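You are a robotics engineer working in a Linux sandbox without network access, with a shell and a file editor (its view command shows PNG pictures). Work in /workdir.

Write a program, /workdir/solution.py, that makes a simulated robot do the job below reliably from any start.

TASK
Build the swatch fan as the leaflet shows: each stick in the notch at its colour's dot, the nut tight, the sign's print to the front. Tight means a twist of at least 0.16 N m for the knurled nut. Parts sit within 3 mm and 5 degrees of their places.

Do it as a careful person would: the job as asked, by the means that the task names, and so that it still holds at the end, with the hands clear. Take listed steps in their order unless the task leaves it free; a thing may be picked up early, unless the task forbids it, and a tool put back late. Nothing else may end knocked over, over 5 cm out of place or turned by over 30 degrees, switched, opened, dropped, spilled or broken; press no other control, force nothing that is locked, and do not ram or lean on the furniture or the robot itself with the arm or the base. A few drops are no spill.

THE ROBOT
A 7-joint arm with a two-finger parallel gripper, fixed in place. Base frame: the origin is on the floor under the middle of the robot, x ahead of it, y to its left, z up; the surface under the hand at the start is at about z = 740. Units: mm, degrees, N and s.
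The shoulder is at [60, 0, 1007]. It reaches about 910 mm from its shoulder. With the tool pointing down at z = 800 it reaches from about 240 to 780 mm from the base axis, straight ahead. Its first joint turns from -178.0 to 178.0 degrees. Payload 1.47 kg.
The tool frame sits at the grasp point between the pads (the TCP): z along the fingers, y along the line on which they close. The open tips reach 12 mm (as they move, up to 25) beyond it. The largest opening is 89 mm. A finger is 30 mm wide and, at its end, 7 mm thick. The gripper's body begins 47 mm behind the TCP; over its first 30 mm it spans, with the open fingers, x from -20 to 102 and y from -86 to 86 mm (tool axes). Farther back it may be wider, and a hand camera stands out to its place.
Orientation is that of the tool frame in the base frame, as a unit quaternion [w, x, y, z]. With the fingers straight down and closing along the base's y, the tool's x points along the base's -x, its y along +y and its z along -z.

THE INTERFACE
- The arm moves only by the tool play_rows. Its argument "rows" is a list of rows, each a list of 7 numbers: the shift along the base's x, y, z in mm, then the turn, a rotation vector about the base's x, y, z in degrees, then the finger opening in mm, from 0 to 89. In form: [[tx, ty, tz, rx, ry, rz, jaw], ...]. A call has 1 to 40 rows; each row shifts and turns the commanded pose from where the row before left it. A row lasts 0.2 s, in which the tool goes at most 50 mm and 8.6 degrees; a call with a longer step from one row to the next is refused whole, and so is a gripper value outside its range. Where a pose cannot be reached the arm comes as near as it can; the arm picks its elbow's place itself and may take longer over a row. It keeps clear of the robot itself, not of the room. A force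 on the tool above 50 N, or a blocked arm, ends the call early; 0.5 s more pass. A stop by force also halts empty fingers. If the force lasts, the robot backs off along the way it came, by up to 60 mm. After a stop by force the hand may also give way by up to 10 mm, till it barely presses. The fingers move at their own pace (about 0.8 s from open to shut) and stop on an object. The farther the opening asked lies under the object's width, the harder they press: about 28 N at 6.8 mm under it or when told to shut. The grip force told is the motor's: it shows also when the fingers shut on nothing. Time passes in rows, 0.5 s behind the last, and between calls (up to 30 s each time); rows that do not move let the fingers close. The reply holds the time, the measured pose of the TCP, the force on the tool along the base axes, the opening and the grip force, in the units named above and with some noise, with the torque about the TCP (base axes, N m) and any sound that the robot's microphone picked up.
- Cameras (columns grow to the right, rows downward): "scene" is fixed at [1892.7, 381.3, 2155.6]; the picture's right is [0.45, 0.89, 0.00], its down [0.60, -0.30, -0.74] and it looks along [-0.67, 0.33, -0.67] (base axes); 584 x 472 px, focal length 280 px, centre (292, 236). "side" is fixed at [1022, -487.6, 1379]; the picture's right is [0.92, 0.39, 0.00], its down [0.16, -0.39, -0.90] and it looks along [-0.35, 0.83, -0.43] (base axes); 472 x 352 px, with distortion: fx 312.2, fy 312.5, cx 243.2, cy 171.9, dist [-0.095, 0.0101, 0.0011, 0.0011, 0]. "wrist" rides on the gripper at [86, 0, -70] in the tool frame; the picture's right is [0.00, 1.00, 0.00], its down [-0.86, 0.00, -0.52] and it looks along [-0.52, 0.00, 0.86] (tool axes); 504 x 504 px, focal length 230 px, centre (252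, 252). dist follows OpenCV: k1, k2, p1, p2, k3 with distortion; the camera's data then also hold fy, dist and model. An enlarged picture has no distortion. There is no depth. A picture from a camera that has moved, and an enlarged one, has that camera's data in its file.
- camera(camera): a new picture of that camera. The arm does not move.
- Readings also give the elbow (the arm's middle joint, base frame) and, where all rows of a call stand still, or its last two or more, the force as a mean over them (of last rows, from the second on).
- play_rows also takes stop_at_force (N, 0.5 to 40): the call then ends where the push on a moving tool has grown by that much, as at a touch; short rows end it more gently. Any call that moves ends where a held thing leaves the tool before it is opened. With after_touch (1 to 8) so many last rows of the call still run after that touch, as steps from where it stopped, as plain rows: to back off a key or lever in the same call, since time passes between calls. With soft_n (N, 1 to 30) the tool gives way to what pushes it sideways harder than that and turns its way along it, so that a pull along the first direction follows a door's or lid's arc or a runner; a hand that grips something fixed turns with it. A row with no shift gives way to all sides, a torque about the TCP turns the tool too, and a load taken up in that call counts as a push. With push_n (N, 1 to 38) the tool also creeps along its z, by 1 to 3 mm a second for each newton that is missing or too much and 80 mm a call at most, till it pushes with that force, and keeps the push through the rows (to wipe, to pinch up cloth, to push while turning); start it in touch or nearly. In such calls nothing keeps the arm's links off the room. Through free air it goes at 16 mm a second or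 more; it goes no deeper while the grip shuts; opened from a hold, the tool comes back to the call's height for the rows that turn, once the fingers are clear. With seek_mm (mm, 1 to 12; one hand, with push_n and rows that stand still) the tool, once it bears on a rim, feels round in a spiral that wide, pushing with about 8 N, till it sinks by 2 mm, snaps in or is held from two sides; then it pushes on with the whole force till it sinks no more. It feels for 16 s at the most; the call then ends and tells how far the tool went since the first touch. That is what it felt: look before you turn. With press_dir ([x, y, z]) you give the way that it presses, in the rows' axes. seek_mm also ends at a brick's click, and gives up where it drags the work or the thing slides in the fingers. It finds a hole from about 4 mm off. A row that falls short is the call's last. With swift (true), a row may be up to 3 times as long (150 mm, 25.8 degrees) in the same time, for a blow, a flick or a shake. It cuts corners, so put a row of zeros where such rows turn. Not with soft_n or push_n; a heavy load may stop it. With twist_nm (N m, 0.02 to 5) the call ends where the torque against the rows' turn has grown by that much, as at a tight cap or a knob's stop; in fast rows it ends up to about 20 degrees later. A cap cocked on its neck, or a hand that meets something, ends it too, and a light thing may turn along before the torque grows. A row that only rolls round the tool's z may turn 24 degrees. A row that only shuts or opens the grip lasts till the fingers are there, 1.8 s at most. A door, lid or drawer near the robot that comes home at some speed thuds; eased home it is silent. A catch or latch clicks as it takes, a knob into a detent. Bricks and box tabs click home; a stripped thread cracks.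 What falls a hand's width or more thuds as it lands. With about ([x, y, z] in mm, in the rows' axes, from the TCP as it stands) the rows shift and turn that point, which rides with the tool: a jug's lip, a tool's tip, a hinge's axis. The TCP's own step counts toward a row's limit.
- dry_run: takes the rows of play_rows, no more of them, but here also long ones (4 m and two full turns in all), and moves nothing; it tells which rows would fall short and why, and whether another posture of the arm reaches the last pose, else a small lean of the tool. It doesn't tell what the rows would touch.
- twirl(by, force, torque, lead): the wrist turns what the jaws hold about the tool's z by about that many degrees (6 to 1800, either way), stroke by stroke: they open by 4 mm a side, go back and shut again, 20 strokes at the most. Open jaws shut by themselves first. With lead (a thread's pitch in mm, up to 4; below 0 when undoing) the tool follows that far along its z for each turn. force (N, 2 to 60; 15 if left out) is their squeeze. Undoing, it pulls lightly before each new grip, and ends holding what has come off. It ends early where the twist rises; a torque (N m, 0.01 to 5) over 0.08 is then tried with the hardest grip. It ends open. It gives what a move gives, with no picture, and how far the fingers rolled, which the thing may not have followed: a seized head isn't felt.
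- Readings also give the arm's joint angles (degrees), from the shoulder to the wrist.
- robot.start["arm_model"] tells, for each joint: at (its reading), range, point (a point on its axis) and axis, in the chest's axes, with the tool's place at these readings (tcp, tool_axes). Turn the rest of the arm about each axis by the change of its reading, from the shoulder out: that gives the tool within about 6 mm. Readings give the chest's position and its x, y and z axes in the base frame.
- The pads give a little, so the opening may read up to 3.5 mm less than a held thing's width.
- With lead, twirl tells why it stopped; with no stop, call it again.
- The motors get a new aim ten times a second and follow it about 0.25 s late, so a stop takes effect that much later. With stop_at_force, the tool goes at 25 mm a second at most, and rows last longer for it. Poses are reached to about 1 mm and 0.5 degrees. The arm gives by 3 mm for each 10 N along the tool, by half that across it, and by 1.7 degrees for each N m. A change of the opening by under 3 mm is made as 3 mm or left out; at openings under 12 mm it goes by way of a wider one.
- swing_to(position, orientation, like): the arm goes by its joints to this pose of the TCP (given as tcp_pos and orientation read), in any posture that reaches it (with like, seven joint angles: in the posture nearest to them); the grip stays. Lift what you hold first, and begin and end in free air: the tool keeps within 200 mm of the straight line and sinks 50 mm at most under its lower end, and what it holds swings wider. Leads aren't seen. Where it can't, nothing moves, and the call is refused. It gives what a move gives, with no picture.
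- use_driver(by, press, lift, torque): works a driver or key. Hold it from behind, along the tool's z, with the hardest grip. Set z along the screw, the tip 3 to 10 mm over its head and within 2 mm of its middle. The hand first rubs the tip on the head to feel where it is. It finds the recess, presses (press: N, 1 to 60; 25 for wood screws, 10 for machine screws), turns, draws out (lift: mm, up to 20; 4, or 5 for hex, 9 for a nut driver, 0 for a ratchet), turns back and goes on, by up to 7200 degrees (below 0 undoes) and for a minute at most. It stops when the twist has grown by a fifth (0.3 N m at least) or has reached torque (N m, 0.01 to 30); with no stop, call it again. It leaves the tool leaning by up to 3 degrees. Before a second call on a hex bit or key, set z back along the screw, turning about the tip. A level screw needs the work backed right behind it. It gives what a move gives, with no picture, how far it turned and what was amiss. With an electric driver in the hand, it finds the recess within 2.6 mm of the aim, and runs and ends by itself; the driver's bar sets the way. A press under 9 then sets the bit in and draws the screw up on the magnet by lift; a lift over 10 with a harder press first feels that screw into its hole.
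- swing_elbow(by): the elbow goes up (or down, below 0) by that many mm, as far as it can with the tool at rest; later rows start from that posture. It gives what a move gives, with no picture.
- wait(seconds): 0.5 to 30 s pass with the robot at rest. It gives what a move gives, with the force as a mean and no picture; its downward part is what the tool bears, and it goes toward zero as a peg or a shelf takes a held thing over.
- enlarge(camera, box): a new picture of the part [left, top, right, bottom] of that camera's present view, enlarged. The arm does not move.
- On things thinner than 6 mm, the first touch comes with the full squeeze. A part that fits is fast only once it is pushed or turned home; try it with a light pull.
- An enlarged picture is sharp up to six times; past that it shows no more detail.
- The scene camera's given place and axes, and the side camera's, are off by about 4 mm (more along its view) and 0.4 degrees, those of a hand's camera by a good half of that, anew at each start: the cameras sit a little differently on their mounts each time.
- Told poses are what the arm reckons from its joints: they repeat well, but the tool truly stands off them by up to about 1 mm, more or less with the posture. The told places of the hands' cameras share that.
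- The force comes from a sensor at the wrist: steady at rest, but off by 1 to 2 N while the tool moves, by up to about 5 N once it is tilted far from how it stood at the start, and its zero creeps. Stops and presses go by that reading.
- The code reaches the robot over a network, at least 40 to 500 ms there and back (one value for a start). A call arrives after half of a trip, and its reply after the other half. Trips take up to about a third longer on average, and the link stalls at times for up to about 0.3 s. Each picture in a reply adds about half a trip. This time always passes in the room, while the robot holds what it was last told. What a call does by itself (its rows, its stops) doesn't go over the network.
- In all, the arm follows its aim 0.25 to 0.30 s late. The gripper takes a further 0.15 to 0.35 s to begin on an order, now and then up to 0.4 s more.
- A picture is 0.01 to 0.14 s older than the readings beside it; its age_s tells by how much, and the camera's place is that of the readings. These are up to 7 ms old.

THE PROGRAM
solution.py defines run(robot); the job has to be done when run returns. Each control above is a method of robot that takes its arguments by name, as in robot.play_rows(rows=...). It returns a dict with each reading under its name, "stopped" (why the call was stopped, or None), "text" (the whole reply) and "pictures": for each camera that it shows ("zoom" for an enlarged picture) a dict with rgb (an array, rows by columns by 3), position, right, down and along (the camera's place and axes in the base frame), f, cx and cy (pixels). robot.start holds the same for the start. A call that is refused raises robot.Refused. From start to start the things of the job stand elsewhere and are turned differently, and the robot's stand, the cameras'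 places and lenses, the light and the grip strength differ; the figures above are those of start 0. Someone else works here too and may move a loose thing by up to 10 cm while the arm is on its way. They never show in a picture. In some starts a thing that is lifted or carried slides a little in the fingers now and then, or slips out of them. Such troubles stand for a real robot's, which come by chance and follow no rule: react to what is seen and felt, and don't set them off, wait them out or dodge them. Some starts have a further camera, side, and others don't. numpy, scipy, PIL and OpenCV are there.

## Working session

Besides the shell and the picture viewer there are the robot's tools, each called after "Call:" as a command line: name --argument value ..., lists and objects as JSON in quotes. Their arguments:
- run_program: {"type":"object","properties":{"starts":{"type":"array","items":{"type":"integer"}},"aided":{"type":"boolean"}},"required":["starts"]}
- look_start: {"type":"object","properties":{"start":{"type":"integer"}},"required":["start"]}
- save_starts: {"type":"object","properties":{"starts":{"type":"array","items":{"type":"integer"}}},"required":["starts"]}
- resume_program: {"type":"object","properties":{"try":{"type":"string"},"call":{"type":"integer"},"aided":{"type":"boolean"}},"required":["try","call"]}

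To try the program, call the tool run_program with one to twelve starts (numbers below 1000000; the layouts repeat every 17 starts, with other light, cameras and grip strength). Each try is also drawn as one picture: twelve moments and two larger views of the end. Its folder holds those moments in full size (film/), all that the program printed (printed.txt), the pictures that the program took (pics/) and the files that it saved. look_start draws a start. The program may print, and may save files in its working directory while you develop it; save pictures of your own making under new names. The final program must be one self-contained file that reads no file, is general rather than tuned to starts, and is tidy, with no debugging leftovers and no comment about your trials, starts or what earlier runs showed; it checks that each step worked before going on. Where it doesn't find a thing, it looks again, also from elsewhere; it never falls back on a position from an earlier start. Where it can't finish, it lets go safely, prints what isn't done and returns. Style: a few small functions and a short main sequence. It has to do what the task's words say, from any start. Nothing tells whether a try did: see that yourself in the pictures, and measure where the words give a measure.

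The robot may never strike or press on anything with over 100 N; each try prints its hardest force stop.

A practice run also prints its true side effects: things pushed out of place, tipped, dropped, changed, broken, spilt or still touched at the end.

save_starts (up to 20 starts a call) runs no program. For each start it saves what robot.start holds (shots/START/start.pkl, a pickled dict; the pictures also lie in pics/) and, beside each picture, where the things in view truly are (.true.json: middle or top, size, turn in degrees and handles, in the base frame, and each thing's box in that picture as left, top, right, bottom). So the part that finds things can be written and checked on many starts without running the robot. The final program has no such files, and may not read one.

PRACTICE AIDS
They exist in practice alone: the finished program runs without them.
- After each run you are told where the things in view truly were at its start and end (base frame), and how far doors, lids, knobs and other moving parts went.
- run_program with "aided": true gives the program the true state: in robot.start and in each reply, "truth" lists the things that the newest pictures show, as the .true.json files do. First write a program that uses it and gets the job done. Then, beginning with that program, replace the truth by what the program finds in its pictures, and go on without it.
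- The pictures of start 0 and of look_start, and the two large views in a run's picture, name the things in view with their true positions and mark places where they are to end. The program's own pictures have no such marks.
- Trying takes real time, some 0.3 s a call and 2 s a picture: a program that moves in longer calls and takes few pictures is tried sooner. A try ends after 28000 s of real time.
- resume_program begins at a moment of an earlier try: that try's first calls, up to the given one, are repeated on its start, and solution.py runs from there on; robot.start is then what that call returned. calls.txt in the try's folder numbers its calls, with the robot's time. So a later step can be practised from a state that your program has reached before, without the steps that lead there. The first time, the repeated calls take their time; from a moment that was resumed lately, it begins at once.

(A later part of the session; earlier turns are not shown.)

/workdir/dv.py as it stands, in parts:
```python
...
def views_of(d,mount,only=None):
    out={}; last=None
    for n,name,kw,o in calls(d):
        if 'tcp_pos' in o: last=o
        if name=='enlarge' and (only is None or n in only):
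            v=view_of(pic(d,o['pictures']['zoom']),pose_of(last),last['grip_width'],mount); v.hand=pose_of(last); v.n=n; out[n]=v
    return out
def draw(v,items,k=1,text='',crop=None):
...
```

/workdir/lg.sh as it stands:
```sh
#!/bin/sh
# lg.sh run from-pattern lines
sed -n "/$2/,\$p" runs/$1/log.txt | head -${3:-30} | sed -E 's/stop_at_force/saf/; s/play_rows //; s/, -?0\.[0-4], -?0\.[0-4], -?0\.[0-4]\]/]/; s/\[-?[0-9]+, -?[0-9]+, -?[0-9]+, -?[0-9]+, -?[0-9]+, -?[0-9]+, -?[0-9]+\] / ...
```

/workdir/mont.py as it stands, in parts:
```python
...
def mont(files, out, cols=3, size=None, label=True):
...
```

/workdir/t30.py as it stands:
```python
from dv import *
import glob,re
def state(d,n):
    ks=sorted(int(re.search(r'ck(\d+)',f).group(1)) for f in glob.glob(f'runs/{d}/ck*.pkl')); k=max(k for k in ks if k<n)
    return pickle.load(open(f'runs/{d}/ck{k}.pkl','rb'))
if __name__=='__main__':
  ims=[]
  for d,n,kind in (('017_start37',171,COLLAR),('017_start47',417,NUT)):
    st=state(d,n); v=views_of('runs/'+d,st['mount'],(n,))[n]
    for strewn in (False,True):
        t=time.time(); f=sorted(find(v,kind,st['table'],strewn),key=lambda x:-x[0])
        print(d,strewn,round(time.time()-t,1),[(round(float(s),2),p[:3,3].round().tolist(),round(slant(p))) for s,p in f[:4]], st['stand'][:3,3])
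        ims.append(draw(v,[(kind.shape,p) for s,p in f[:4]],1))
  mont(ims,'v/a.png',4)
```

Call:
run_program --starts '[68,71,72,74,75,76,77,79,83,70]'

```text
start 68: the program ran to its end; ended at 1179 s after 527 calls; force stops 0; side effects: none; picture: runs/023_start68/film.png
truly, at the start (base frame, mm): swatch fan stand middle [490.0, 317.0, 787.0], turned -49.0 degrees; spacer collar middle [146.0, 510.0, 754.0], turned -177.0 degrees; white swatch stick middle [663.0, 169.0, 760.0], turned -38.0 degrees; beige swatch stick middle [271.0, 579.0, 760.0], turned -45.0 degrees; yellow swatch stick middle [769.0, 86.0, 760.0], turned -38.0 degrees; orange swatch stick middle [335.0, 516.0, 760.0], turned -45.0 degrees; red swatch stick middle [734.0, 114.0, 760.0], turned -38.0 degrees; pink swatch stick middle [207.0, 642.0, 760.0], turned -45.0 degrees; purple swatch stick middle [367.0, 484.0, 760.0], turned -45.0 degrees; blue swatch stick middle [805.0, 59.0, 760.0], turned -38.0 degrees; teal swatch stick middle [239.0, 611.0, 760.0], turned -45.0 degrees; green swatch stick middle [627.0, 197.0, 760.0], turned -38.0 degrees; brown swatch stick middle [303.0, 547.0, 760.0], turned -45.0 degrees; black swatch stick middle [698.0, 142.0, 760.0], turned -38.0 degrees; cover disc middle [210.0, 485.0, 759.0], turned -45.0 degrees; steel washer middle [267.0, 429.0, 761.0], turned -45.0 degrees
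truly, at the end (base frame, mm): swatch fan stand middle [490.0, 317.0, 787.0], turned -49.0 degrees; spacer collar middle [479.0, 308.0, 760.0], turned -57.0 degrees; white swatch stick middle [446.0, 362.0, 769.0], turned 31.0 degrees; beige swatch stick middle [462.0, 369.0, 773.0], turned 16.0 degrees; yellow swatch stick middle [477.0, 371.0, 777.0], turned 2.0 degrees; orange swatch stick middle [493.0, 370.0, 781.0], turned -13.0 degrees; red swatch stick middle [509.0, 364.0, 785.0], turned -28.0 degrees; pink swatch stick middle [522.0, 355.0, 790.0], turned -42.0 degrees; purple swatch stick middle [532.0, 343.0, 794.0], turned -56.0 degrees; blue swatch stick middle [539.0, 329.0, 798.0], turned -71.0 degrees; teal swatch stick middle [542.0, 312.0, 802.0], turned -86.0 degrees; green swatch stick middle [542.0, 296.0, 806.0], turned -101.0 degrees; brown swatch stick middle [536.0, 281.0, 810.0], turned -115.0 degrees; black swatch stick middle [529.0, 267.0, 814.0], turned -129.0 degrees; cover disc middle [480.0, 307.0, 816.0], turned -149.0 degrees; steel washer middle [479.0, 308.0, 819.0], turned -149.0 degrees
Trouble with the collar: something is in the fingers' way
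Trouble with the sign: it slipped from the fingers
Trouble with the sign: it slipped from the fingers
The swatch fan is built.

start 71: the program ran to its end; ended at 953 s after 454 calls; force stops 0; side effects: none; picture: runs/023_start71/film.png
truly, at the start (base frame, mm): swatch fan stand middle [429.0, 327.0, 787.0], turned -50.0 degrees; spacer collar middle [52.0, 557.0, 750.0], turned 47.0 degrees; white swatch stick middle [620.0, 190.0, 760.0], turned -49.0 degrees; beige swatch stick middle [228.0, 554.0, 760.0], turned -44.0 degrees; yellow swatch stick middle [709.0, 89.0, 760.0], turned -49.0 degrees; orange swatch stick middle [292.0, 491.0, 760.0], turned -44.0 degrees; red swatch stick middle [679.0, 123.0, 760.0], turned -49.0 degrees; pink swatch stick middle [163.0, 617.0, 760.0], turned -44.0 degrees; purple swatch stick middle [325.0, 460.0, 760.0], turned -44.0 degrees; blue swatch stick middle [739.0, 55.0, 760.0], turned -49.0 degrees; teal swatch stick middle [195.0, 585.0, 760.0], turned -44.0 degrees; green swatch stick middle [590.0, 224.0, 760.0], turned -49.0 degrees; brown swatch stick middle [260.0, 523.0, 760.0], turned -44.0 degrees; black swatch stick middle [650.0, 156.0, 760.0], turned -49.0 degrees; cover disc middle [168.0, 460.0, 759.0], turned -44.0 degrees; shade sign middle [609.0, 37.0, 765.0], turned -49.0 degrees
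truly, at the end (base frame, mm): swatch fan stand middle [429.0, 326.0, 787.0], turned -50.0 degrees; spacer collar middle [418.0, 317.0, 760.0], turned 111.0 degrees; white swatch stick middle [386.0, 372.0, 769.0], turned 30.0 degrees; beige swatch stick middle [400.0, 379.0, 773.0], turned 16.0 degrees; yellow swatch stick middle [417.0, 381.0, 777.0], turned 1.0 degrees; orange swatch stick middle [432.0, 379.0, 781.0], turned -14.0 degrees; red swatch stick middle [448.0, 374.0, 786.0], turned -28.0 degrees; pink swatch stick middle [461.0, 365.0, 790.0], turned -42.0 degrees; purple swatch stick middle [471.0, 352.0, 794.0], turned -57.0 degrees; blue swatch stick middle [479.0, 337.0, 798.0], turned -72.0 degrees; teal swatch stick middle [481.0, 322.0, 802.0], turned -86.0 degrees; green swatch stick middle [481.0, 306.0, 806.0], turned -101.0 degrees; brown swatch stick middle [475.0, 290.0, 810.0], turned -115.0 degrees; black swatch stick middle [467.0, 277.0, 814.0], turned -130.0 degrees; cover disc middle [418.0, 317.0, 816.0], turned -149.0 degrees; steel washer middle [417.0, 317.0, 819.0], turned -149.0 degrees
The swatch fan is built.

start 72: the program ran to its end; ended at 1074 s after 451 calls; force stops 0; side effects: none; picture: runs/023_start72/film.png
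truly, at the start (base frame, mm): swatch fan stand middle [449.0, 24.0, 787.0], turned -87.0 degrees; spacer collar middle [351.0, 310.0, 746.0], turned 150.0 degrees; white swatch stick middle [544.0, -209.0, 760.0], turned -95.0 degrees; beige swatch stick middle [512.0, 373.0, 760.0], turned -89.0 degrees; yellow swatch stick middle [532.0, -343.0, 760.0], turned -95.0 degrees; orange swatch stick middle [514.0, 283.0, 760.0], turned -89.0 degrees; red swatch stick middle [536.0, -298.0, 760.0], turned -95.0 degrees; pink swatch stick middle [510.0, 463.0, 760.0], turned -89.0 degrees; purple swatch stick middle [514.0, 238.0, 760.0], turned -89.0 degrees; blue swatch stick middle [528.0, -388.0, 760.0], turned -95.0 degrees; teal swatch stick middle [511.0, 418.0, 760.0], turned -89.0 degrees; green swatch stick middle [548.0, -164.0, 760.0], turned -95.0 degrees; brown swatch stick middle [513.0, 328.0, 760.0], turned -89.0 degrees; black swatch stick middle [540.0, -254.0, 760.0], turned -95.0 degrees; cover disc middle [403.0, 349.0, 759.0], turned -89.0 degrees; shade sign middle [426.0, -306.0, 765.0], turned -95.0 degrees
truly, at the end (base frame, mm): swatch fan stand middle [448.0, 25.0, 787.0], turned -87.0 degrees; spacer collar middle [433.0, 24.0, 760.0], turned 57.0 degrees; white swatch stick middle [442.0, 88.0, 769.0], turned -7.0 degrees; beige swatch stick middle [458.0, 83.0, 773.0], turned -22.0 degrees; yellow swatch stick middle [472.0, 76.0, 777.0], turned -36.0 degrees; orange swatch stick middle [483.0, 64.0, 781.0], turned -51.0 degrees; red swatch stick middle [491.0, 50.0, 785.0], turned -65.0 degrees; pink swatch stick middle [496.0, 36.0, 790.0], turned -80.0 degrees; purple swatch stick middle [497.0, 19.0, 794.0], turned -95.0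 degrees; blue swatch stick middle [493.0, 4.0, 798.0], turned -109.0 degrees; teal swatch stick middle [487.0, -11.0, 802.0], turned -124.0 degrees; green swatch stick middle [476.0, -23.0, 806.0], turned -138.0 degrees; brown swatch stick middle [463.0, -32.0, 810.0], turned -153.0 degrees; black swatch stick middle [448.0, -38.0, 814.0], turned -167.0 degrees; cover disc middle [434.0, 25.0, 816.0], turned -168.0 degrees; steel washer middle [434.0, 25.0, 819.0], turned -164.0 degrees
The swatch fan is built.

start 74: the program ran to its end; ended at 1016 s after 530 calls; force stops 0; side effects: none; picture: runs/023_start74/film.png
truly, at the start (base frame, mm): swatch fan stand middle [417.0, 311.0, 787.0], turned 135.0 degrees; spacer collar middle [102.0, 465.0, 746.0], turned 27.0 degrees; white swatch stick middle [603.0, 178.0, 760.0], turned -40.0 degrees; beige swatch stick middle [248.0, 565.0, 760.0], turned -41.0 degrees; yellow swatch stick middle [706.0, 91.0, 760.0], turned -40.0 degrees; orange swatch stick middle [317.0, 506.0, 760.0], turned -41.0 degrees; red swatch stick middle [672.0, 120.0, 760.0], turned -40.0 degrees; pink swatch stick middle [180.0, 624.0, 760.0], turned -41.0 degrees; purple swatch stick middle [351.0, 477.0, 760.0], turned -41.0 degrees; blue swatch stick middle [740.0, 61.0, 760.0], turned -40.0 degrees; teal swatch stick middle [214.0, 594.0, 760.0], turned -41.0 degrees; green swatch stick middle [569.0, 207.0, 760.0], turned -40.0 degrees; brown swatch stick middle [283.0, 535.0, 760.0], turned -41.0 degrees; black swatch stick middle [637.0, 149.0, 760.0], turned -40.0 degrees; cover disc middle [194.0, 467.0, 759.0], turned -41.0 degrees; shade sign middle [614.0, 25.0, 765.0], turned -40.0 degrees
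truly, at the end (base frame, mm): swatch fan stand middle [385.0, 252.0, 787.0], turned 136.0 degrees; spacer collar middle [394.0, 263.0, 760.0], turned 24.0 degrees; white swatch stick middle [431.0, 211.0, 769.0], turned -144.0 degrees; beige swatch stick middle [417.0, 204.0, 773.0], turned -158.0 degrees; yellow swatch stick middle [402.0, 200.0, 777.0], turned -173.0 degrees; orange swatch stick middle [386.0, 200.0, 781.0], turned 173.0 degrees; red swatch stick middle [371.0, 204.0, 785.0], turned 158.0 degrees; pink swatch stick middle [357.0, 212.0, 790.0], turned 143.0 degrees; purple swatch stick middle [345.0, 223.0, 794.0], turned 129.0 degrees; blue swatch stick middle [337.0, 237.0, 798.0], turned 114.0 degrees; teal swatch stick middle [333.0, 252.0, 802.0], turned 99.0 degrees; green swatch stick middle [332.0, 268.0, 806.0], turned 85.0 degrees; brown swatch stick middle [335.0, 284.0, 810.0], turned 70.0 degrees; black swatch stick middle [342.0, 298.0, 814.0], turned 56.0 degrees; cover disc middle [395.0, 262.0, 816.0], turned -40.0 degrees; steel washer middle [395.0, 263.0, 819.0], turned -18.0 degrees
Trouble with the stand: it is no longer where it was seen
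Trouble with the red stick: it does not go down to its place
The swatch fan is built.

start 75: the program ran to its end; ended at 2337 s after 1227 calls; force stops 0; side effects: none; picture: runs/023_start75/film.png
truly, at the start (base frame, mm): swatch fan stand middle [475.0, -28.0, 787.0], turned -13.0 degrees; spacer collar middle [348.0, 207.0, 751.0], turned 23.0 degrees; white swatch stick middle [492.0, -262.0, 760.0], turned -94.0 degrees; beige swatch stick middle [492.0, 286.0, 760.0], turned -86.0 degrees; yellow swatch stick middle [484.0, -396.0, 760.0], turned -94.0 degrees; orange swatch stick middle [498.0, 196.0, 760.0], turned -86.0 degrees; red swatch stick middle [486.0, -352.0, 760.0], turned -94.0 degrees; pink swatch stick middle [487.0, 376.0, 760.0], turned -86.0 degrees; purple swatch stick middle [500.0, 151.0, 760.0], turned -86.0 degrees; blue swatch stick middle [481.0, -441.0, 760.0], turned -94.0 degrees; teal swatch stick middle [489.0, 331.0, 760.0], turned -86.0 degrees; green swatch stick middle [495.0, -217.0, 760.0], turned -94.0 degrees; brown swatch stick middle [495.0, 241.0, 760.0], turned -86.0 degrees; black swatch stick middle [489.0, -307.0, 760.0], turned -94.0 degrees; cover disc middle [384.0, 257.0, 759.0], turned -86.0 degrees; steel washer middle [389.0, 177.0, 761.0], turned -86.0 degrees
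truly, at the end (base frame, mm): swatch fan stand middle [475.0, -28.0, 787.0], turned -13.0 degrees; spacer collar middle [472.0, -42.0, 760.0], turned -41.0 degrees; white swatch stick middle [413.0, -18.0, 769.0], turned 67.0 degrees; beige swatch stick middle [421.0, -4.0, 773.0], turned 53.0 degrees; yellow swatch stick middle [433.0, 8.0, 777.0], turned 38.0 degrees; orange swatch stick middle [446.0, 16.0, 781.0], turned 23.0 degrees; red swatch stick middle [462.0, 20.0, 785.0], turned 9.0 degrees; pink swatch stick middle [477.0, 21.0, 790.0], turned -5.0 degrees; purple swatch stick middle [493.0, 18.0, 794.0], turned -20.0 degrees; blue swatch stick middle [507.0, 10.0, 798.0], turned -35.0 degrees; teal swatch stick middle [520.0, -1.0, 802.0], turned -49.0 degrees; green swatch stick middle [529.0, -14.0, 806.0], turned -64.0 degrees; brown swatch stick middle [534.0, -28.0, 810.0], turned -78.0 degrees; black swatch stick middle [535.0, -45.0, 814.0], turned -93.0 degrees; cover disc middle [471.0, -42.0, 816.0], turned 177.0 degrees; shade sign middle [473.0, -215.0, 755.0], turned -92.0 degrees
Trouble with the sign: the held thing left the tool; the commanded pose is now the measured one
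Trouble with the sign: it is not to be found within reach
Trouble with the sign: it is not to be found within reach
Trouble with the sign: it is not to be found within reach
Trouble with the sign: it is not to be found within reach
Trouble with the sign: it is not to be found within reach
Trouble with the sign: it is not to be found within reach
Trouble with the sign: it is not to be found within reach
Not done: the sign

start 76: the program ran to its end; ended at 955 s after 413 calls; force stops 0; side effects: none; picture: runs/023_start76/film.png
truly, at the start (base frame, mm): swatch fan stand middle [418.0, 338.0, 787.0], turned -51.0 degrees; white swatch stick middle [650.0, 220.0, 760.0], turned -59.0 degrees; yellow swatch stick middle [720.0, 104.0, 760.0], turned -59.0 degrees; red swatch stick middle [697.0, 143.0, 760.0], turned -59.0 degrees; blue swatch stick middle [744.0, 66.0, 760.0], turned -59.0 degrees; green swatch stick middle [627.0, 259.0, 760.0], turned -59.0 degrees; black swatch stick middle [674.0, 182.0, 760.0], turned -59.0 degrees; shade sign middle [612.0, 71.0, 765.0], turned -59.0 degrees; knurled nut middle [553.0, 170.0, 755.0], turned -59.0 degrees; right swatch fan board middle [662.0, 148.0, 750.0], turned -59.0 degrees
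truly, at the end (base frame, mm): swatch fan stand middle [418.0, 338.0, 787.0], turned -51.0 degrees; spacer collar middle [407.0, 329.0, 760.0], turned 141.0 degrees; white swatch stick middle [376.0, 385.0, 769.0], turned 29.0 degrees; beige swatch stick middle [391.0, 391.0, 773.0], turned 14.0 degrees; yellow swatch stick middle [407.0, 393.0, 777.0], turned -1.0 degrees; orange swatch stick middle [423.0, 391.0, 781.0], turned -15.0 degrees; red swatch stick middle [437.0, 385.0, 785.0], turned -29.0 degrees; pink swatch stick middle [451.0, 375.0, 790.0], turned -44.0 degrees; purple swatch stick middle [460.0, 363.0, 794.0], turned -59.0 degrees; blue swatch stick middle [467.0, 348.0, 798.0], turned -73.0 degrees; teal swatch stick middle [470.0, 332.0, 802.0], turned -88.0 degrees; green swatch stick middle [468.0, 316.0, 806.0], turned -103.0 degrees; brown swatch stick middle [463.0, 301.0, 810.0], turned -117.0 degrees; black swatch stick middle [454.0, 287.0, 814.0], turned -131.0 degrees; cover disc middle [406.0, 329.0, 816.0], turned 57.0 degrees; steel washer middle [406.0, 329.0, 819.0], turned -152.0 degrees
The swatch fan is built.

start 77: the program ran to its end; ended at 921 s after 439 calls; force stops 0; side effects: none; picture: runs/023_start77/film.png
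truly, at the start (base frame, mm): swatch fan stand middle [448.0, -110.0, 787.0], turned -94.0 degrees; spacer collar middle [402.0, 294.0, 754.0], turned -73.0 degrees; white swatch stick middle [503.0, -342.0, 760.0], turned -93.0 degrees; beige swatch stick middle [531.0, 217.0, 760.0], turned -93.0 degrees; yellow swatch stick middle [495.0, -477.0, 760.0], turned -93.0 degrees; orange swatch stick middle [527.0, 127.0, 760.0], turned -93.0 degrees; red swatch stick middle [498.0, -432.0, 760.0], turned -93.0 degrees; pink swatch stick middle [535.0, 307.0, 760.0], turned -93.0 degrees; purple swatch stick middle [525.0, 82.0, 760.0], turned -93.0 degrees; blue swatch stick middle [492.0, -522.0, 760.0], turned -93.0 degrees; teal swatch stick middle [533.0, 262.0, 760.0], turned -93.0 degrees; green swatch stick middle [506.0, -297.0, 760.0], turned -93.0 degrees; brown swatch stick middle [529.0, 172.0, 760.0], turned -93.0 degrees; black swatch stick middle [501.0, -387.0, 760.0], turned -93.0 degrees; cover disc middle [420.0, 199.0, 759.0], turned -93.0 degrees; shade sign middle [388.0, -443.0, 765.0], turned -93.0 degrees
truly, at the end (base frame, mm): swatch fan stand middle [447.0, -110.0, 787.0], turned -94.0 degrees; spacer collar middle [433.0, -109.0, 760.0], turned 129.0 degrees; white swatch stick middle [449.0, -48.0, 769.0], turned -14.0 degrees; beige swatch stick middle [464.0, -53.0, 773.0], turned -29.0 degrees; yellow swatch stick middle [476.0, -62.0, 777.0], turned -43.0 degrees; orange swatch stick middle [487.0, -74.0, 781.0], turned -58.0 degrees; red swatch stick middle [494.0, -90.0, 785.0], turned -72.0 degrees; pink swatch stick middle [497.0, -106.0, 790.0], turned -87.0 degrees; purple swatch stick middle [496.0, -122.0, 794.0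], turned -102.0 degrees; blue swatch stick middle [490.0, -136.0, 798.0], turned -116.0 degrees; teal swatch stick middle [482.0, -151.0, 802.0], turned -131.0 degrees; green swatch stick middle [470.0, -161.0, 806.0], turned -145.0 degrees; brown swatch stick middle [456.0, -168.0, 810.0], turned -160.0 degrees; black swatch stick middle [440.0, -172.0, 814.0], turned -174.0 degrees; cover disc middle [433.0, -109.0, 816.0], turned 147.0 degrees; shade sign middle [373.0, -104.0, 771.0], turned -94.0 degrees
The swatch fan is built.

start 79: the program ran to its end; ended at 146 s after 102 calls; force stops 0; side effects: none; picture: runs/023_start79/film.png
truly, at the start (base frame, mm): swatch fan stand middle [386.0, 329.0, 787.0], turned -139.0 degrees; spacer collar middle [138.0, 437.0, 746.0], turned 96.0 degrees; white swatch stick middle [573.0, 217.0, 760.0], turned -32.0 degrees; beige swatch stick middle [200.0, 605.0, 760.0], turned -49.0 degrees; yellow swatch stick middle [687.0, 144.0, 760.0], turned -32.0 degrees; orange swatch stick middle [260.0, 537.0, 760.0], turned -49.0 degrees; red swatch stick middle [649.0, 168.0, 760.0], turned -32.0 degrees; pink swatch stick middle [141.0, 672.0, 760.0], turned -49.0 degrees; purple swatch stick middle [290.0, 503.0, 760.0], turned -49.0 degrees; blue swatch stick middle [725.0, 120.0, 760.0], turned -32.0 degrees; teal swatch stick middle [171.0, 638.0, 760.0], turned -49.0 degrees; green swatch stick middle [535.0, 241.0, 760.0], turned -32.0 degrees; brown swatch stick middle [230.0, 571.0, 760.0], turned -49.0 degrees; black swatch stick middle [611.0, 193.0, 760.0], turned -32.0 degrees; cover disc middle [133.0, 515.0, 759.0], turned -49.0 degrees; steel washer middle [186.0, 455.0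, 761.0], turned -49.0 degrees
truly, at the end (base frame, mm): swatch fan stand middle [386.0, 329.0, 787.0], turned -139.0 degrees; spacer collar middle [45.0, 443.0, 746.0], turned 98.0 degrees; white swatch stick middle [573.0, 217.0, 760.0], turned -32.0 degrees; beige swatch stick middle [200.0, 605.0, 760.0], turned -49.0 degrees; yellow swatch stick middle [687.0, 144.0, 760.0], turned -32.0 degrees; orange swatch stick middle [260.0, 537.0, 760.0], turned -49.0 degrees; red swatch stick middle [649.0, 168.0, 760.0], turned -32.0 degrees; pink swatch stick middle [141.0, 672.0, 760.0], turned -49.0 degrees; purple swatch stick middle [290.0, 503.0, 760.0], turned -49.0 degrees; blue swatch stick middle [725.0, 120.0, 760.0], turned -32.0 degrees; teal swatch stick middle [171.0, 638.0, 760.0], turned -49.0 degrees; green swatch stick middle [535.0, 241.0, 760.0], turned -32.0 degrees; brown swatch stick middle [230.0, 571.0, 760.0], turned -49.0 degrees; black swatch stick middle [611.0, 193.0, 760.0], turned -32.0 degrees; cover disc middle [133.0, 515.0, 759.0], turned -49.0 degrees; steel washer middle [186.0, 455.0, 761.0], turned -49.0 degrees
Trouble with the collar: the fingers missed it
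Trouble with the collar: the arm did not get there
Trouble with the collar: the arm did not get there
Trouble with the collar: the arm did not get there
Trouble with the collar: the arm did not get there
Trouble with the collar: the arm did not get there
Trouble with the collar: the arm did not get there
Trouble with the collar: the arm did not get there
Not done: the collar, the white stick, the beige stick, the yellow stick, the orange stick, the red stick, the pink stick, the purple stick, the blue stick, the teal stick, the green stick, the brown stick, the black stick, the cover disc, the washer, the nut, tightening the nut, the sign

start 83: the program ran to its end; ended at 1035 s after 472 calls; force stops 0; side effects: none; picture: runs/023_start83/film.png
truly, at the start (base frame, mm): swatch fan stand middle [499.0, 257.0, 787.0], turned -150.0 degrees; spacer collar middle [264.0, 303.0, 746.0], turned 112.0 degrees; white swatch stick middle [664.0, 85.0, 760.0], turned -38.0 degrees; beige swatch stick middle [300.0, 509.0, 760.0], turned -41.0 degrees; yellow swatch stick middle [771.0, 3.0, 760.0], turned -38.0 degrees; orange swatch stick middle [368.0, 450.0, 760.0], turned -41.0 degrees; red swatch stick middle [735.0, 30.0, 760.0], turned -38.0 degrees; pink swatch stick middle [232.0, 568.0, 760.0], turned -41.0 degrees; purple swatch stick middle [402.0, 420.0, 760.0], turned -41.0 degrees; blue swatch stick middle [807.0, -25.0, 760.0], turned -38.0 degrees; teal swatch stick middle [266.0, 538.0, 760.0], turned -41.0 degrees; green swatch stick middle [628.0, 113.0, 760.0], turned -38.0 degrees; brown swatch stick middle [334.0, 479.0, 760.0], turned -41.0 degrees; black swatch stick middle [700.0, 58.0, 760.0], turned -38.0 degrees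; cover disc middle [245.0, 411.0, 759.0], turned -41.0 degrees; steel washer middle [305.0, 359.0, 761.0], turned -41.0 degrees
truly, at the end (base frame, mm): swatch fan stand middle [499.0, 258.0, 787.0], turned -150.0 degrees; spacer collar middle [491.0, 270.0, 760.0], turned -167.0 degrees; white swatch stick middle [550.0, 292.0, 769.0], turned -70.0 degrees; beige swatch stick middle [555.0, 277.0, 773.0], turned -84.0 degrees; yellow swatch stick middle [555.0, 260.0, 777.0], turned -99.0 degrees; orange swatch stick middle [550.0, 244.0, 781.0], turned -114.0 degrees; red swatch stick middle [542.0, 231.0, 786.0], turned -128.0 degrees; pink swatch stick middle [530.0, 220.0, 790.0], turned -143.0 degrees; purple swatch stick middle [516.0, 211.0, 794.0], turned -157.0 degrees; blue swatch stick middle [500.0, 207.0, 798.0], turned -172.0 degrees; teal swatch stick middle [485.0, 207.0, 802.0], turned 174.0 degrees; green swatch stick middle [469.0, 211.0, 806.0], turned 159.0 degrees; brown swatch stick middle [455.0, 218.0, 810.0], turned 144.0 degrees; black swatch stick middle [442.0, 229.0, 814.0], turned 130.0 degrees; cover disc middle [492.0, 271.0, 816.0], turned 8.0 degrees; shade sign middle [462.0, 322.0, 771.0], turned -150.0 degrees
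Trouble with the nut: the fingers missed it
The swatch fan is built.

start 70: the program ran to its end; ended at 1064 s after 439 calls; force stops 0; side effects: none; picture: runs/023_start70/film.png
truly, at the start (base frame, mm): swatch fan stand middle [498.0, 363.0, 787.0], turned 58.0 degrees; white swatch stick middle [647.0, 210.0, 760.0], turned -32.0 degrees; beige swatch stick middle [289.0, 604.0, 760.0], turned -48.0 degrees; yellow swatch stick middle [761.0, 138.0, 760.0], turned -32.0 degrees; orange swatch stick middle [349.0, 537.0, 760.0], turned -48.0 degrees; red swatch stick middle [723.0, 162.0, 760.0], turned -32.0 degrees; pink swatch stick middle [229.0, 671.0, 760.0], turned -48.0 degrees; purple swatch stick middle [379.0, 504.0, 760.0], turned -48.0 degrees; blue swatch stick middle [800.0, 114.0, 760.0], turned -32.0 degrees; teal swatch stick middle [259.0, 638.0, 760.0], turned -48.0 degrees; green swatch stick middle [609.0, 234.0, 760.0], turned -32.0 degrees; brown swatch stick middle [319.0, 571.0, 760.0], turned -48.0 degrees; black swatch stick middle [685.0, 186.0, 760.0], turned -32.0 degrees; shade sign middle [680.0, 60.0, 765.0], turned -32.0 degrees; knurled nut middle [583.0, 121.0, 755.0], turned -32.0 degrees; right swatch fan board middle [690.0, 151.0, 750.0], turned -32.0 degrees
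truly, at the end (base frame, mm): swatch fan stand middle [498.0, 362.0, 787.0], turned 58.0 degrees; spacer collar middle [510.0, 354.0, 760.0], turned -128.0 degrees; white swatch stick middle [469.0, 308.0, 769.0], turned 138.0 degrees; beige swatch stick middle [457.0, 319.0, 773.0], turned 124.0 degrees; yellow swatch stick middle [451.0, 334.0, 777.0], turned 109.0 degrees; orange swatch stick middle [447.0, 350.0, 781.0], turned 94.0 degrees; red swatch stick middle [448.0, 366.0, 785.0], turned 80.0 degrees; pink swatch stick middle [453.0, 381.0, 790.0], turned 65.0 degrees; purple swatch stick middle [461.0, 394.0, 794.0], turned 51.0 degrees; blue swatch stick middle [473.0, 406.0, 798.0], turned 36.0 degrees; teal swatch stick middle [487.0, 413.0, 802.0], turned 22.0 degrees; green swatch stick middle [502.0, 417.0, 806.0], turned 7.0 degrees; brown swatch stick middle [518.0, 418.0, 810.0], turned -7.0 degrees; black swatch stick middle [534.0, 414.0, 814.0], turned -22.0 degrees; cover disc middle [511.0, 355.0, 816.0], turned 55.0 degrees; steel washer middle [510.0, 354.0, 819.0], turned -100.0 degrees
The swatch fan is built.
```

```bash
cd /workdir; sed -n '/== the collar$/,$p' runs/023_start79/log.txt | grep -v enlarge | cut -c1-330 | sed -n 10,45p
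```

```text
#49 83.3s/137 play_rows {'rows': (2, [0.0, 0.0, 0.0, 0.0, 0.0, 0.0], 34.0)} [139.0, 436.0, 772.1] [63, 15, 15, 134, -8, 30, 71] F [0.4, -0.8, 1.9] w 34.0 0.0 
TROUBLE the collar the fingers missed it
#50 84.9s/139 play_rows {'rows': (5, [0.0, 0.0, 122.3, 0.0, 0.0, 0.0], 34.0)} [138.6, 435.8, 893.8] [61, 0, 18, 129, 0, 50, 65] F [0.1, 0.5, -0.3] w 34.0 0.0 
#51 85.9s/140 play_rows {'rows': (1, [0.0, 0.0, 20.4, 0.0, 0.0, 0.0], 34.0)} [138.4, 435.9, 914.9] [61, -1, 18, 127, 0, 53, 64] F [0.2, 0.2, 0.0] w 34.0 0.0 
#52 87.5s/141 play_rows {'rows': (2, [0.0, 0.0, 0.0, 0.0, 0.0, 0.0], 0.0)} [138.5, 435.8, 914.6] [61, -1, 18, 127, 0, 53, 64] F [0.1, 0.0, 0.2] w 0.0 17.6 
#53 90.1s/143 swing_to {} [191.5, 335.3, 952.4] [66, -32, 0, 153, 5, 43, 16] F [0.0, 0.0, 0.0] w 0.0 17.6 
#54 91.9s/144 swing_to {} [244.7, 234.0, 989.0] [58, -62, -17, 167, 1, 47, -33] F [0.1, 0.0, 0.0] w 0.0 17.5 
#56 94.3s/146 swing_to {} [124.9, 356.9, 989.1] [77, -29, 1, 143, 1, 56, -1] F [0.0, 0.2, 0.3] w 0.0 17.7 
#58 swing_to {'position': [-31.021070288816347, 283.94872559627504, 989.1999999999999], 'like': [100.33583691404273, -62.33600560843888, 18.056927870294565, 167.13680234543597, -0.4892071072263763, 47.277378570932505, 33.25489063739881], 'orientation': [-0.17136593941460707, 0.7394265242763696, 0.6179256148984468, 0.205061123710
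#59 97.2s/149 play_rows {'rows': (6, [-155.9, -73.0, 0.1, 20.6, -3.7, -0.0], 0.0)} [-13.4, 292.3, 989.4] [90, -61, 21, 165, 9, 48, 21] F [0.2, 0.1, -0.1] w 0.0 17.3 out of reach, approached as far as the arm can: row 6 (row 6: the arm would meet the robot's body; short by 19.0 mm and 2.0 degrees)
TROUBLE the collar the arm did not get there
#60 98.2s/150 play_rows {'rows': (2, [0.0, 0.0, 0.0, 0.0, 0.0, 0.0], 0.0)} [-13.4, 292.3, 989.5] [90, -61, 21, 165, 9, 48, 21] F [0.1, -0.1, 0.0] w 0.0 17.7 
#61 100.1s/151 swing_to {} [244.6, 234.2, 989.3] [58, -62, -17, 167, 1, 47, -34] F [0.1, 0.0, 0.3] w 0.0 17.4 
#63 101.9s/153 swing_to {} [124.3, 357.7, 989.4] [77, -29, 2, 143, 1, 55, -1] F [-0.1, 0.1, 0.4] w 0.0 18.1 
#65 swing_to {'position': [-31.021070288816347, 283.94872559627504, 989.1999999999999], 'like': [100.33583691404273, -62.33600560843888, 18.056927870294565, 167.13680234543597, -0.4892071072263763, 47.277378570932505, 33.25489063739881], 'orientation': [-0.17136593941460707, 0.7394265242763696, 0.6179256148984468, 0.205061123710
#66 104.0s/155 play_rows {'rows': (6, [-155.3, -73.8, -0.2, 20.5, -3.5, -0.2], 0.0)} [-14.3, 291.6, 989.6] [90, -62, 21, 165, 9, 48, 20] F [0.3, 0.0, 0.1] w 0.0 17.6 out of reach, approached as far as the arm can: row 6 (row 6: the arm would meet the robot's body; short by 18.0 mm and 2.0 degrees)
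TROUBLE the collar the arm did not get there
#67 105.0s/156 play_rows {'rows': (2, [0.0, 0.0, 0.0, 0.0, 0.0, 0.0], 0.0)} [-14.3, 291.6, 989.6] [90, -62, 21, 165, 9, 48, 20] F [0.0, -0.1, 0.0] w 0.0 18.1 
#68 107.0s/158 swing_to {} [245.2, 234.0, 989.4] [58, -62, -17, 167, 1, 47, -33] F [0.0, 0.1, 0.4] w 0.0 18.4 
#70 109.4s/160 swing_to {} [125.8, 356.7, 989.5] [77, -29, 1, 143, 1, 56, -1] F [0.0, 0.0, 0.0] w 0.0 18.2 
#72 swing_to {'position': [-31.021070288816347, 283.94872559627504, 989.1999999999999], 'like': [100.33583691404273, -62.33600560843888, 18.056927870294565, 167.13680234543597, -0.4892071072263763, 47.277378570932505, 33.25489063739881], 'orientation': [-0.17136593941460707, 0.7394265242763696, 0.6179256148984468, 0.205061123710
#73 112.3s/163 play_rows {'rows': (6, [-156.8, -72.8, -0.3, 20.5, -4.0, 0.0], 0.0)} [-13.2, 293.6, 988.6] [90, -61, 21, 165, 9, 47, 20] F [0.3, 0.2, 0.0] w 0.0 17.2 out of reach, approached as far as the arm can: row 6 (row 6: the arm would meet the robot's body; short by 21.0 mm and 2.0 degrees)
TROUBLE the collar the arm did not get there
#74 113.3s/163 play_rows {'rows': (2, [0.0, 0.0, 0.0, 0.0, 0.0, 0.0], 0.0)} [-13.1, 293.6, 988.7] [90, -61, 21, 165, 9, 47, 20] F [0.2, -0.1, 0.0] w 0.0 17.7 
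#75 115.2s/165 swing_to {} [245.4, 234.0, 989.1] [58, -61, -17, 166, 1, 47, -33] F [0.4, 0.1, 0.1] w 0.0 17.6 
#77 117.7s/167 swing_to {} [125.9, 356.8, 989.7] [77, -29, 1, 143, 1, 55, -1] F [0.3, 0.0, -0.2] w 0.0 17.3 
#79 swing_to {'position': [-31.021070288816347, 283.94872559627504, 989.1999999999999], 'like': [100.33583691404273, -62.33600560843888, 18.056927870294565, 167.13680234543597, -0.4892071072263763, 47.277378570932505, 33.25489063739881], 'orientation': [-0.17136593941460707, 0.7394265242763696, 0.6179256148984468, 0.205061123710
#80 120.6s/170 play_rows {'rows': (6, [-156.9, -72.9, -0.5, 20.4, -3.8, -0.1], 0.0)} [-13.9, 293.4, 988.4] [90, -61, 21, 165, 9, 48, 21] F [0.3, 0.2, 0.0] w 0.0 18.0 out of reach, approached as far as the arm can: row 6 (row 6: the arm would meet the robot's body; short by 21.0 mm and 2.0 degrees)
TROUBLE the collar the arm did not get there
#81 121.6s/170 play_rows {'rows': (2, [0.0, 0.0, 0.0, 0.0, 0.0, 0.0], 0.0)} [-13.9, 293.4, 988.5] [90, -61, 21, 165, 9, 48, 21] F [0.2, 0.1, 0.0] w 0.0 17.8 
#82 123.5s/172 swing_to {} [245.2, 234.0, 988.7] [58, -62, -17, 167, 1, 47, -34] F [0.2, -0.2, -0.5] w 0.0 17.4 
#84 125.1s/174 swing_to {} [123.7, 357.7, 989.5] [77, -29, 2, 143, 1, 56, 0] F [0.0, -0.3, 0.0] w 0.0 17.5 
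#86 swing_to {'position': [-31.021070288816347, 283.94872559627504, 989.1999999999999], 'like': [100.33583691404273, -62.33600560843888, 18.056927870294565, 167.13680234543597, -0.4892071072263763, 47.277378570932505, 33.25489063739881], 'orientation': [-0.17136593941460707, 0.7394265242763696, 0.6179256148984468, 0.205061123710
#87 127.2s/176 play_rows {'rows': (6, [-154.7, -73.8, -0.3, 20.7, -3.7, 0.1], 0.0)} [-14.0, 291.6, 988.9] [89, -62, 22, 165, 10, 48, 20] F [0.2, 0.0, -0.2] w 0.0 17.7 out of reach, approached as far as the arm can: row 6 (row 6: the arm would meet the robot's body; short by 18.0 mm and 2.0 degrees)
TROUBLE the collar the arm did not get there
#88 128.3s/176 play_rows {'rows': (2, [0.0, 0.0, 0.0, 0.0, 0.0, 0.0], 0.0)} [-14.0, 291.6, 988.9] [89, -62, 22, 165, 10, 48, 20] F [0.2, 0.0, -0.2] w 0.0 17.6 
```

```bash
cd /workdir && ./lg.sh 023_start75 "== the sign$" 36 200; echo; ./lg.sh 023_start68 "== the sign$" 120 170 | grep -B3 -A1 "TROUBLE\|^sight"
```

```text
== the sign
guess 0.88 [ 375.84 -362.81  781.15] 0 True
#434 981.3s swing_to {} [375.2, -363.7, 874.7] F [-0.2, -0.6, -0.1] w 36.5 0.0 
#435 983.0s {(2, [0.0, 0.0, 0.0], 16.0)} [375.4, -363.1, 874.5] F [0.3, -0.3, -0.3] w 16.5 0.0 
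#436 pic
#437 986.2s swing_to {} [375.2, -363.6, 874.4] F [0.0, -0.4, -0.3] w 16.5 0.1 
#438 pic
sight sign None [ 375.77 -362.77  766.15] [(0.9, array([ 375.68, -362.7 ,  781.34]), 86.5, 1), (0.9, array([ 375.68, -362.7 ,  781.34]), 86.5, 1)]
#439 989.9s swing_to {} [376.1, -362.8, 874.8] F [0.2, -0.2, -0.3] w 16.5 0.0 
#440 992.8s {(11, [-0.4, 0.1, -54.3], 16.0), 'saf': 5} [375.8, -362.7, 820.6] F [0.1, -0.5, -0.2] w 16.5 0.0 
#441 997.3s {(19, [-0.1, 0.0, -29.1], 16.0), 'saf': 3} [375.9, -362.7, 792.2] F [-0.1, -0.3, -0.4] w 16.5 0.0 
#442 998.8s {(2, [0.0, 0.0, 0.0], 0.0)} [375.9, -362.7, 792.4] F [0.0, -0.3, -0.4] w 4.0 25.9 
#443 1000.3s {(4, [0.0, 0.0, 16.0], 0.0)} [375.4, -362.9, 808.1] F [0.3, -0.3, -0.6] w 4.0 26.0 
#444 1001.5s {(3, [0.0, 0.5, 85.7], 0.0)} [375.7, -361.8, 893.5] F [0.2, -0.2, -0.8] w 4.0 25.5 
#445 1003.2s swing_to {} [454.2, -187.6, 896.6] F [2.1, 3.2, 0.6] w 0.0 20.5 stopped: the held thing left the tool; the commanded pose is now the measured one
TROUBLE the sign the held thing left the tool; the commanded pose is now the measured one
#446 1004.1s {(1, [0.0, 0.0, 18.0], 0.0)} [450.0, -195.9, 914.9] F [0.2, -0.2, -0.2] w 0.0 20.7 
#447 1005.1s {(2, [0.0, 0.0, 0.0], 0.0)} [450.1, -196.2, 914.7] F [0.0, -0.4, -0.2] w 0.0 20.9 
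#448 1006.7s swing_to {} [340.1, -216.4, 951.9] F [0.1, -0.2, -0.3] w 0.0 20.9 
#449 swing_to {'position': [231.58085936081835, -236.74511721493988, 989.5999999999999], 'like': [-47.202451170628485, -63.97027271857405, -18.01360475159427, 167.53841700426526, 0.6498979079182492, 4
#450 1009.1s {(4, [-108.5, -20.3, 37.7, -8.6, -12.7, 5.3], 0.0)} [232.2, -236.9, 989.9] F [0.0, -0.4, -0.3] w 0.0 20.6 
#451 pic
#452 1011.4s swing_to {} [382.1, -152.9, 988.9] F [0.0, -0.2, -0.3] w 0.0 20.7 
#453 pic
#454 1013.3s swing_to {} [351.4, 15.9, 989.4] F [0.2, -0.3, -0.5] w 0.0 21.2 
#455 pic
guess 0.7 [ 460.08 -107.08  782.03] 1 True
#456 1020.0s swing_to {} [405.5, -46.4, 931.3] F [0.0, -0.2, 0.0] w 0.0 21.1 
#457 1021.6s swing_to {} [460.5, -107.2, 874.5] F [0.1, -0.1, 0.0] w 0.0 20.6 
#458 1023.1s {(2, [0.0, 0.0, 0.0], 16.0)} [460.3, -106.9, 874.5] F [-0.1, -0.2, 0.0] w 16.0 0.0 
#459 pic
#460 1026.3s swing_to {} [460.3, -106.7, 874.6] F [-0.3, -0.3, -0.6] w 16.0 0.0 
#461 pic
sight sign None [ 460.05 -107.23  767.03] [(0.5, array([ 456.02, -110.32,  781.74]), 167.1, 1), (0.47, array([ 459.68, -111.2 ,  781.9 ]), 167.2, 0)]
#462 1028.3s {(2, [0.0, 0.0, 40.0], 16.0)} [460.1, -106.5, 915.0] F [-0.1, -0.4, -0.6] w 16.0 0.2 
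#463 1030.0s {(2, [0.0, 0.0, 0.0], 0.0)} [460.2, -106.7, 914.1] F [0.2, -0.4, -0.3] w 0.0 22.7 

#451 pic
#452 1031.8s swing_to {} [465.5, 233.5, 874.1] F [-0.1, 0.5, -0.6] w 16.5 0.0 
#453 pic
sight sign None [434.79 269.37 766.71] [(0.35, array([433.06, 270.37, 774.37]), 130.9, 1), (0.35, array([432.64, 270.86, 774.39]), 130.9, 1)]
#454 1034.2s {(2, [0.0, 0.0, 40.5], 16.0)} [465.5, 232.8, 914.8] F [-0.1, 0.3, -0.4] w 16.5 0.0 
--
#463 pic
#464 1052.7s swing_to {} [680.6, 17.6, 874.8] F [-0.2, 0.0, 0.3] w 15.9 0.0 
#465 pic
sight sign None [680.27  17.36 765.46] [(0.91, array([680.6 ,  17.41, 780.78]), 142.1, 0), (0.91, array([680.6 ,  17.41, 780.78]), 142.1, 0)]
#466 1056.4s swing_to {} [680.6, 17.6, 874.9] F [-0.3, 0.0, 0.1] w 15.9 0.1 
--
#469 1065.6s {(2, [0.0, 0.0, 0.0], 0.0)} [680.5, 17.2, 790.8] F [-0.2, 0.2, 0.1] w 3.9 25.3 
#470 1067.2s {(4, [0.0, 0.0, 16.0], 0.0)} [680.1, 17.4, 807.1] F [-0.3, 0.2, -0.1] w 3.9 25.8 
#471 1068.6s {(3, [0.7, -0.2, 86.7], 0.0)} [680.9, 18.7, 893.9] F [-0.2, 0.7, 0.0] w 0.0 22.1 stopped in row 3: the held thing left the tool; the commanded pose is now th
TROUBLE the sign it slipped from the fingers
#472 1069.6s {(1, [0.0, 0.0, 20.7], 0.0)} [680.7, 18.7, 914.8] F [-0.1, 0.1, -0.1] w 0.0 23.0 
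--
#482 pic
#483 1092.8s swing_to {} [681.7, 17.9, 874.7] F [-0.2, 0.2, 0.2] w 15.9 0.0 
#484 pic
sight sign None [680.31  18.57 766.73] [(0.9, array([680.15,  18.27, 780.76]), 142.3, 1), (0.9, array([680.14,  18.27, 780.76]), 142.3, 1)]
#485 1096.8s swing_to {} [681.0, 17.9, 875.1] F [-0.6, 0.1, 0.1] w 15.9 0.1 
--
#488 1106.0s {(2, [0.0, 0.0, 0.0], 0.0)} [679.7, 18.1, 790.8] F [0.0, 0.0, 0.6] w 3.9 25.7 
#489 1107.6s {(4, [0.0, 0.0, 16.0], 0.0)} [679.2, 18.0, 806.9] F [-0.3, 0.0, 0.0] w 3.9 25.5 
#490 1109.2s {(3, [0.2, 0.7, 86.9], 0.0)} [680.2, 19.1, 894.4] F [0.0, 0.1, 0.1] w 0.0 23.3 stopped in row 3: the held thing left the tool; the commanded pose is now the 
TROUBLE the sign it slipped from the fingers
#491 1110.1s {(1, [0.0, 0.0, 20.2], 0.0)} [680.3, 18.7, 913.8] F [-0.1, -0.1, 0.4] w 0.0 22.1 
--
#501 pic
#502 1131.8s swing_to {} [681.0, 17.9, 874.5] F [-0.3, 0.0, 0.5] w 15.9 0.1 
#503 pic
sight sign None [680.11  18.49 766.75] [(0.76, array([679.79,  17.98, 781.19]), 142.1, 2), (0.76, array([679.54,  18.18, 781.34]), 142.0, 0)]
#504 1135.7s swing_to {} [680.7, 17.6, 874.9] F [-0.3, 0.0, 0.4] w 15.9 0.0 
```

```bash
cd /workdir && cat > t45.py <<'E'
from t30 import *
d='023_start75'; st=state(d,440); vs=views_of('runs/'+d,st['mount'],(436,438,451,453,455))
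mont([draw(v,[],1,str(n)) for n,v in vs.items()],'v/a.png',3)
E
python3 t45.py
```

```text
(no output)
```

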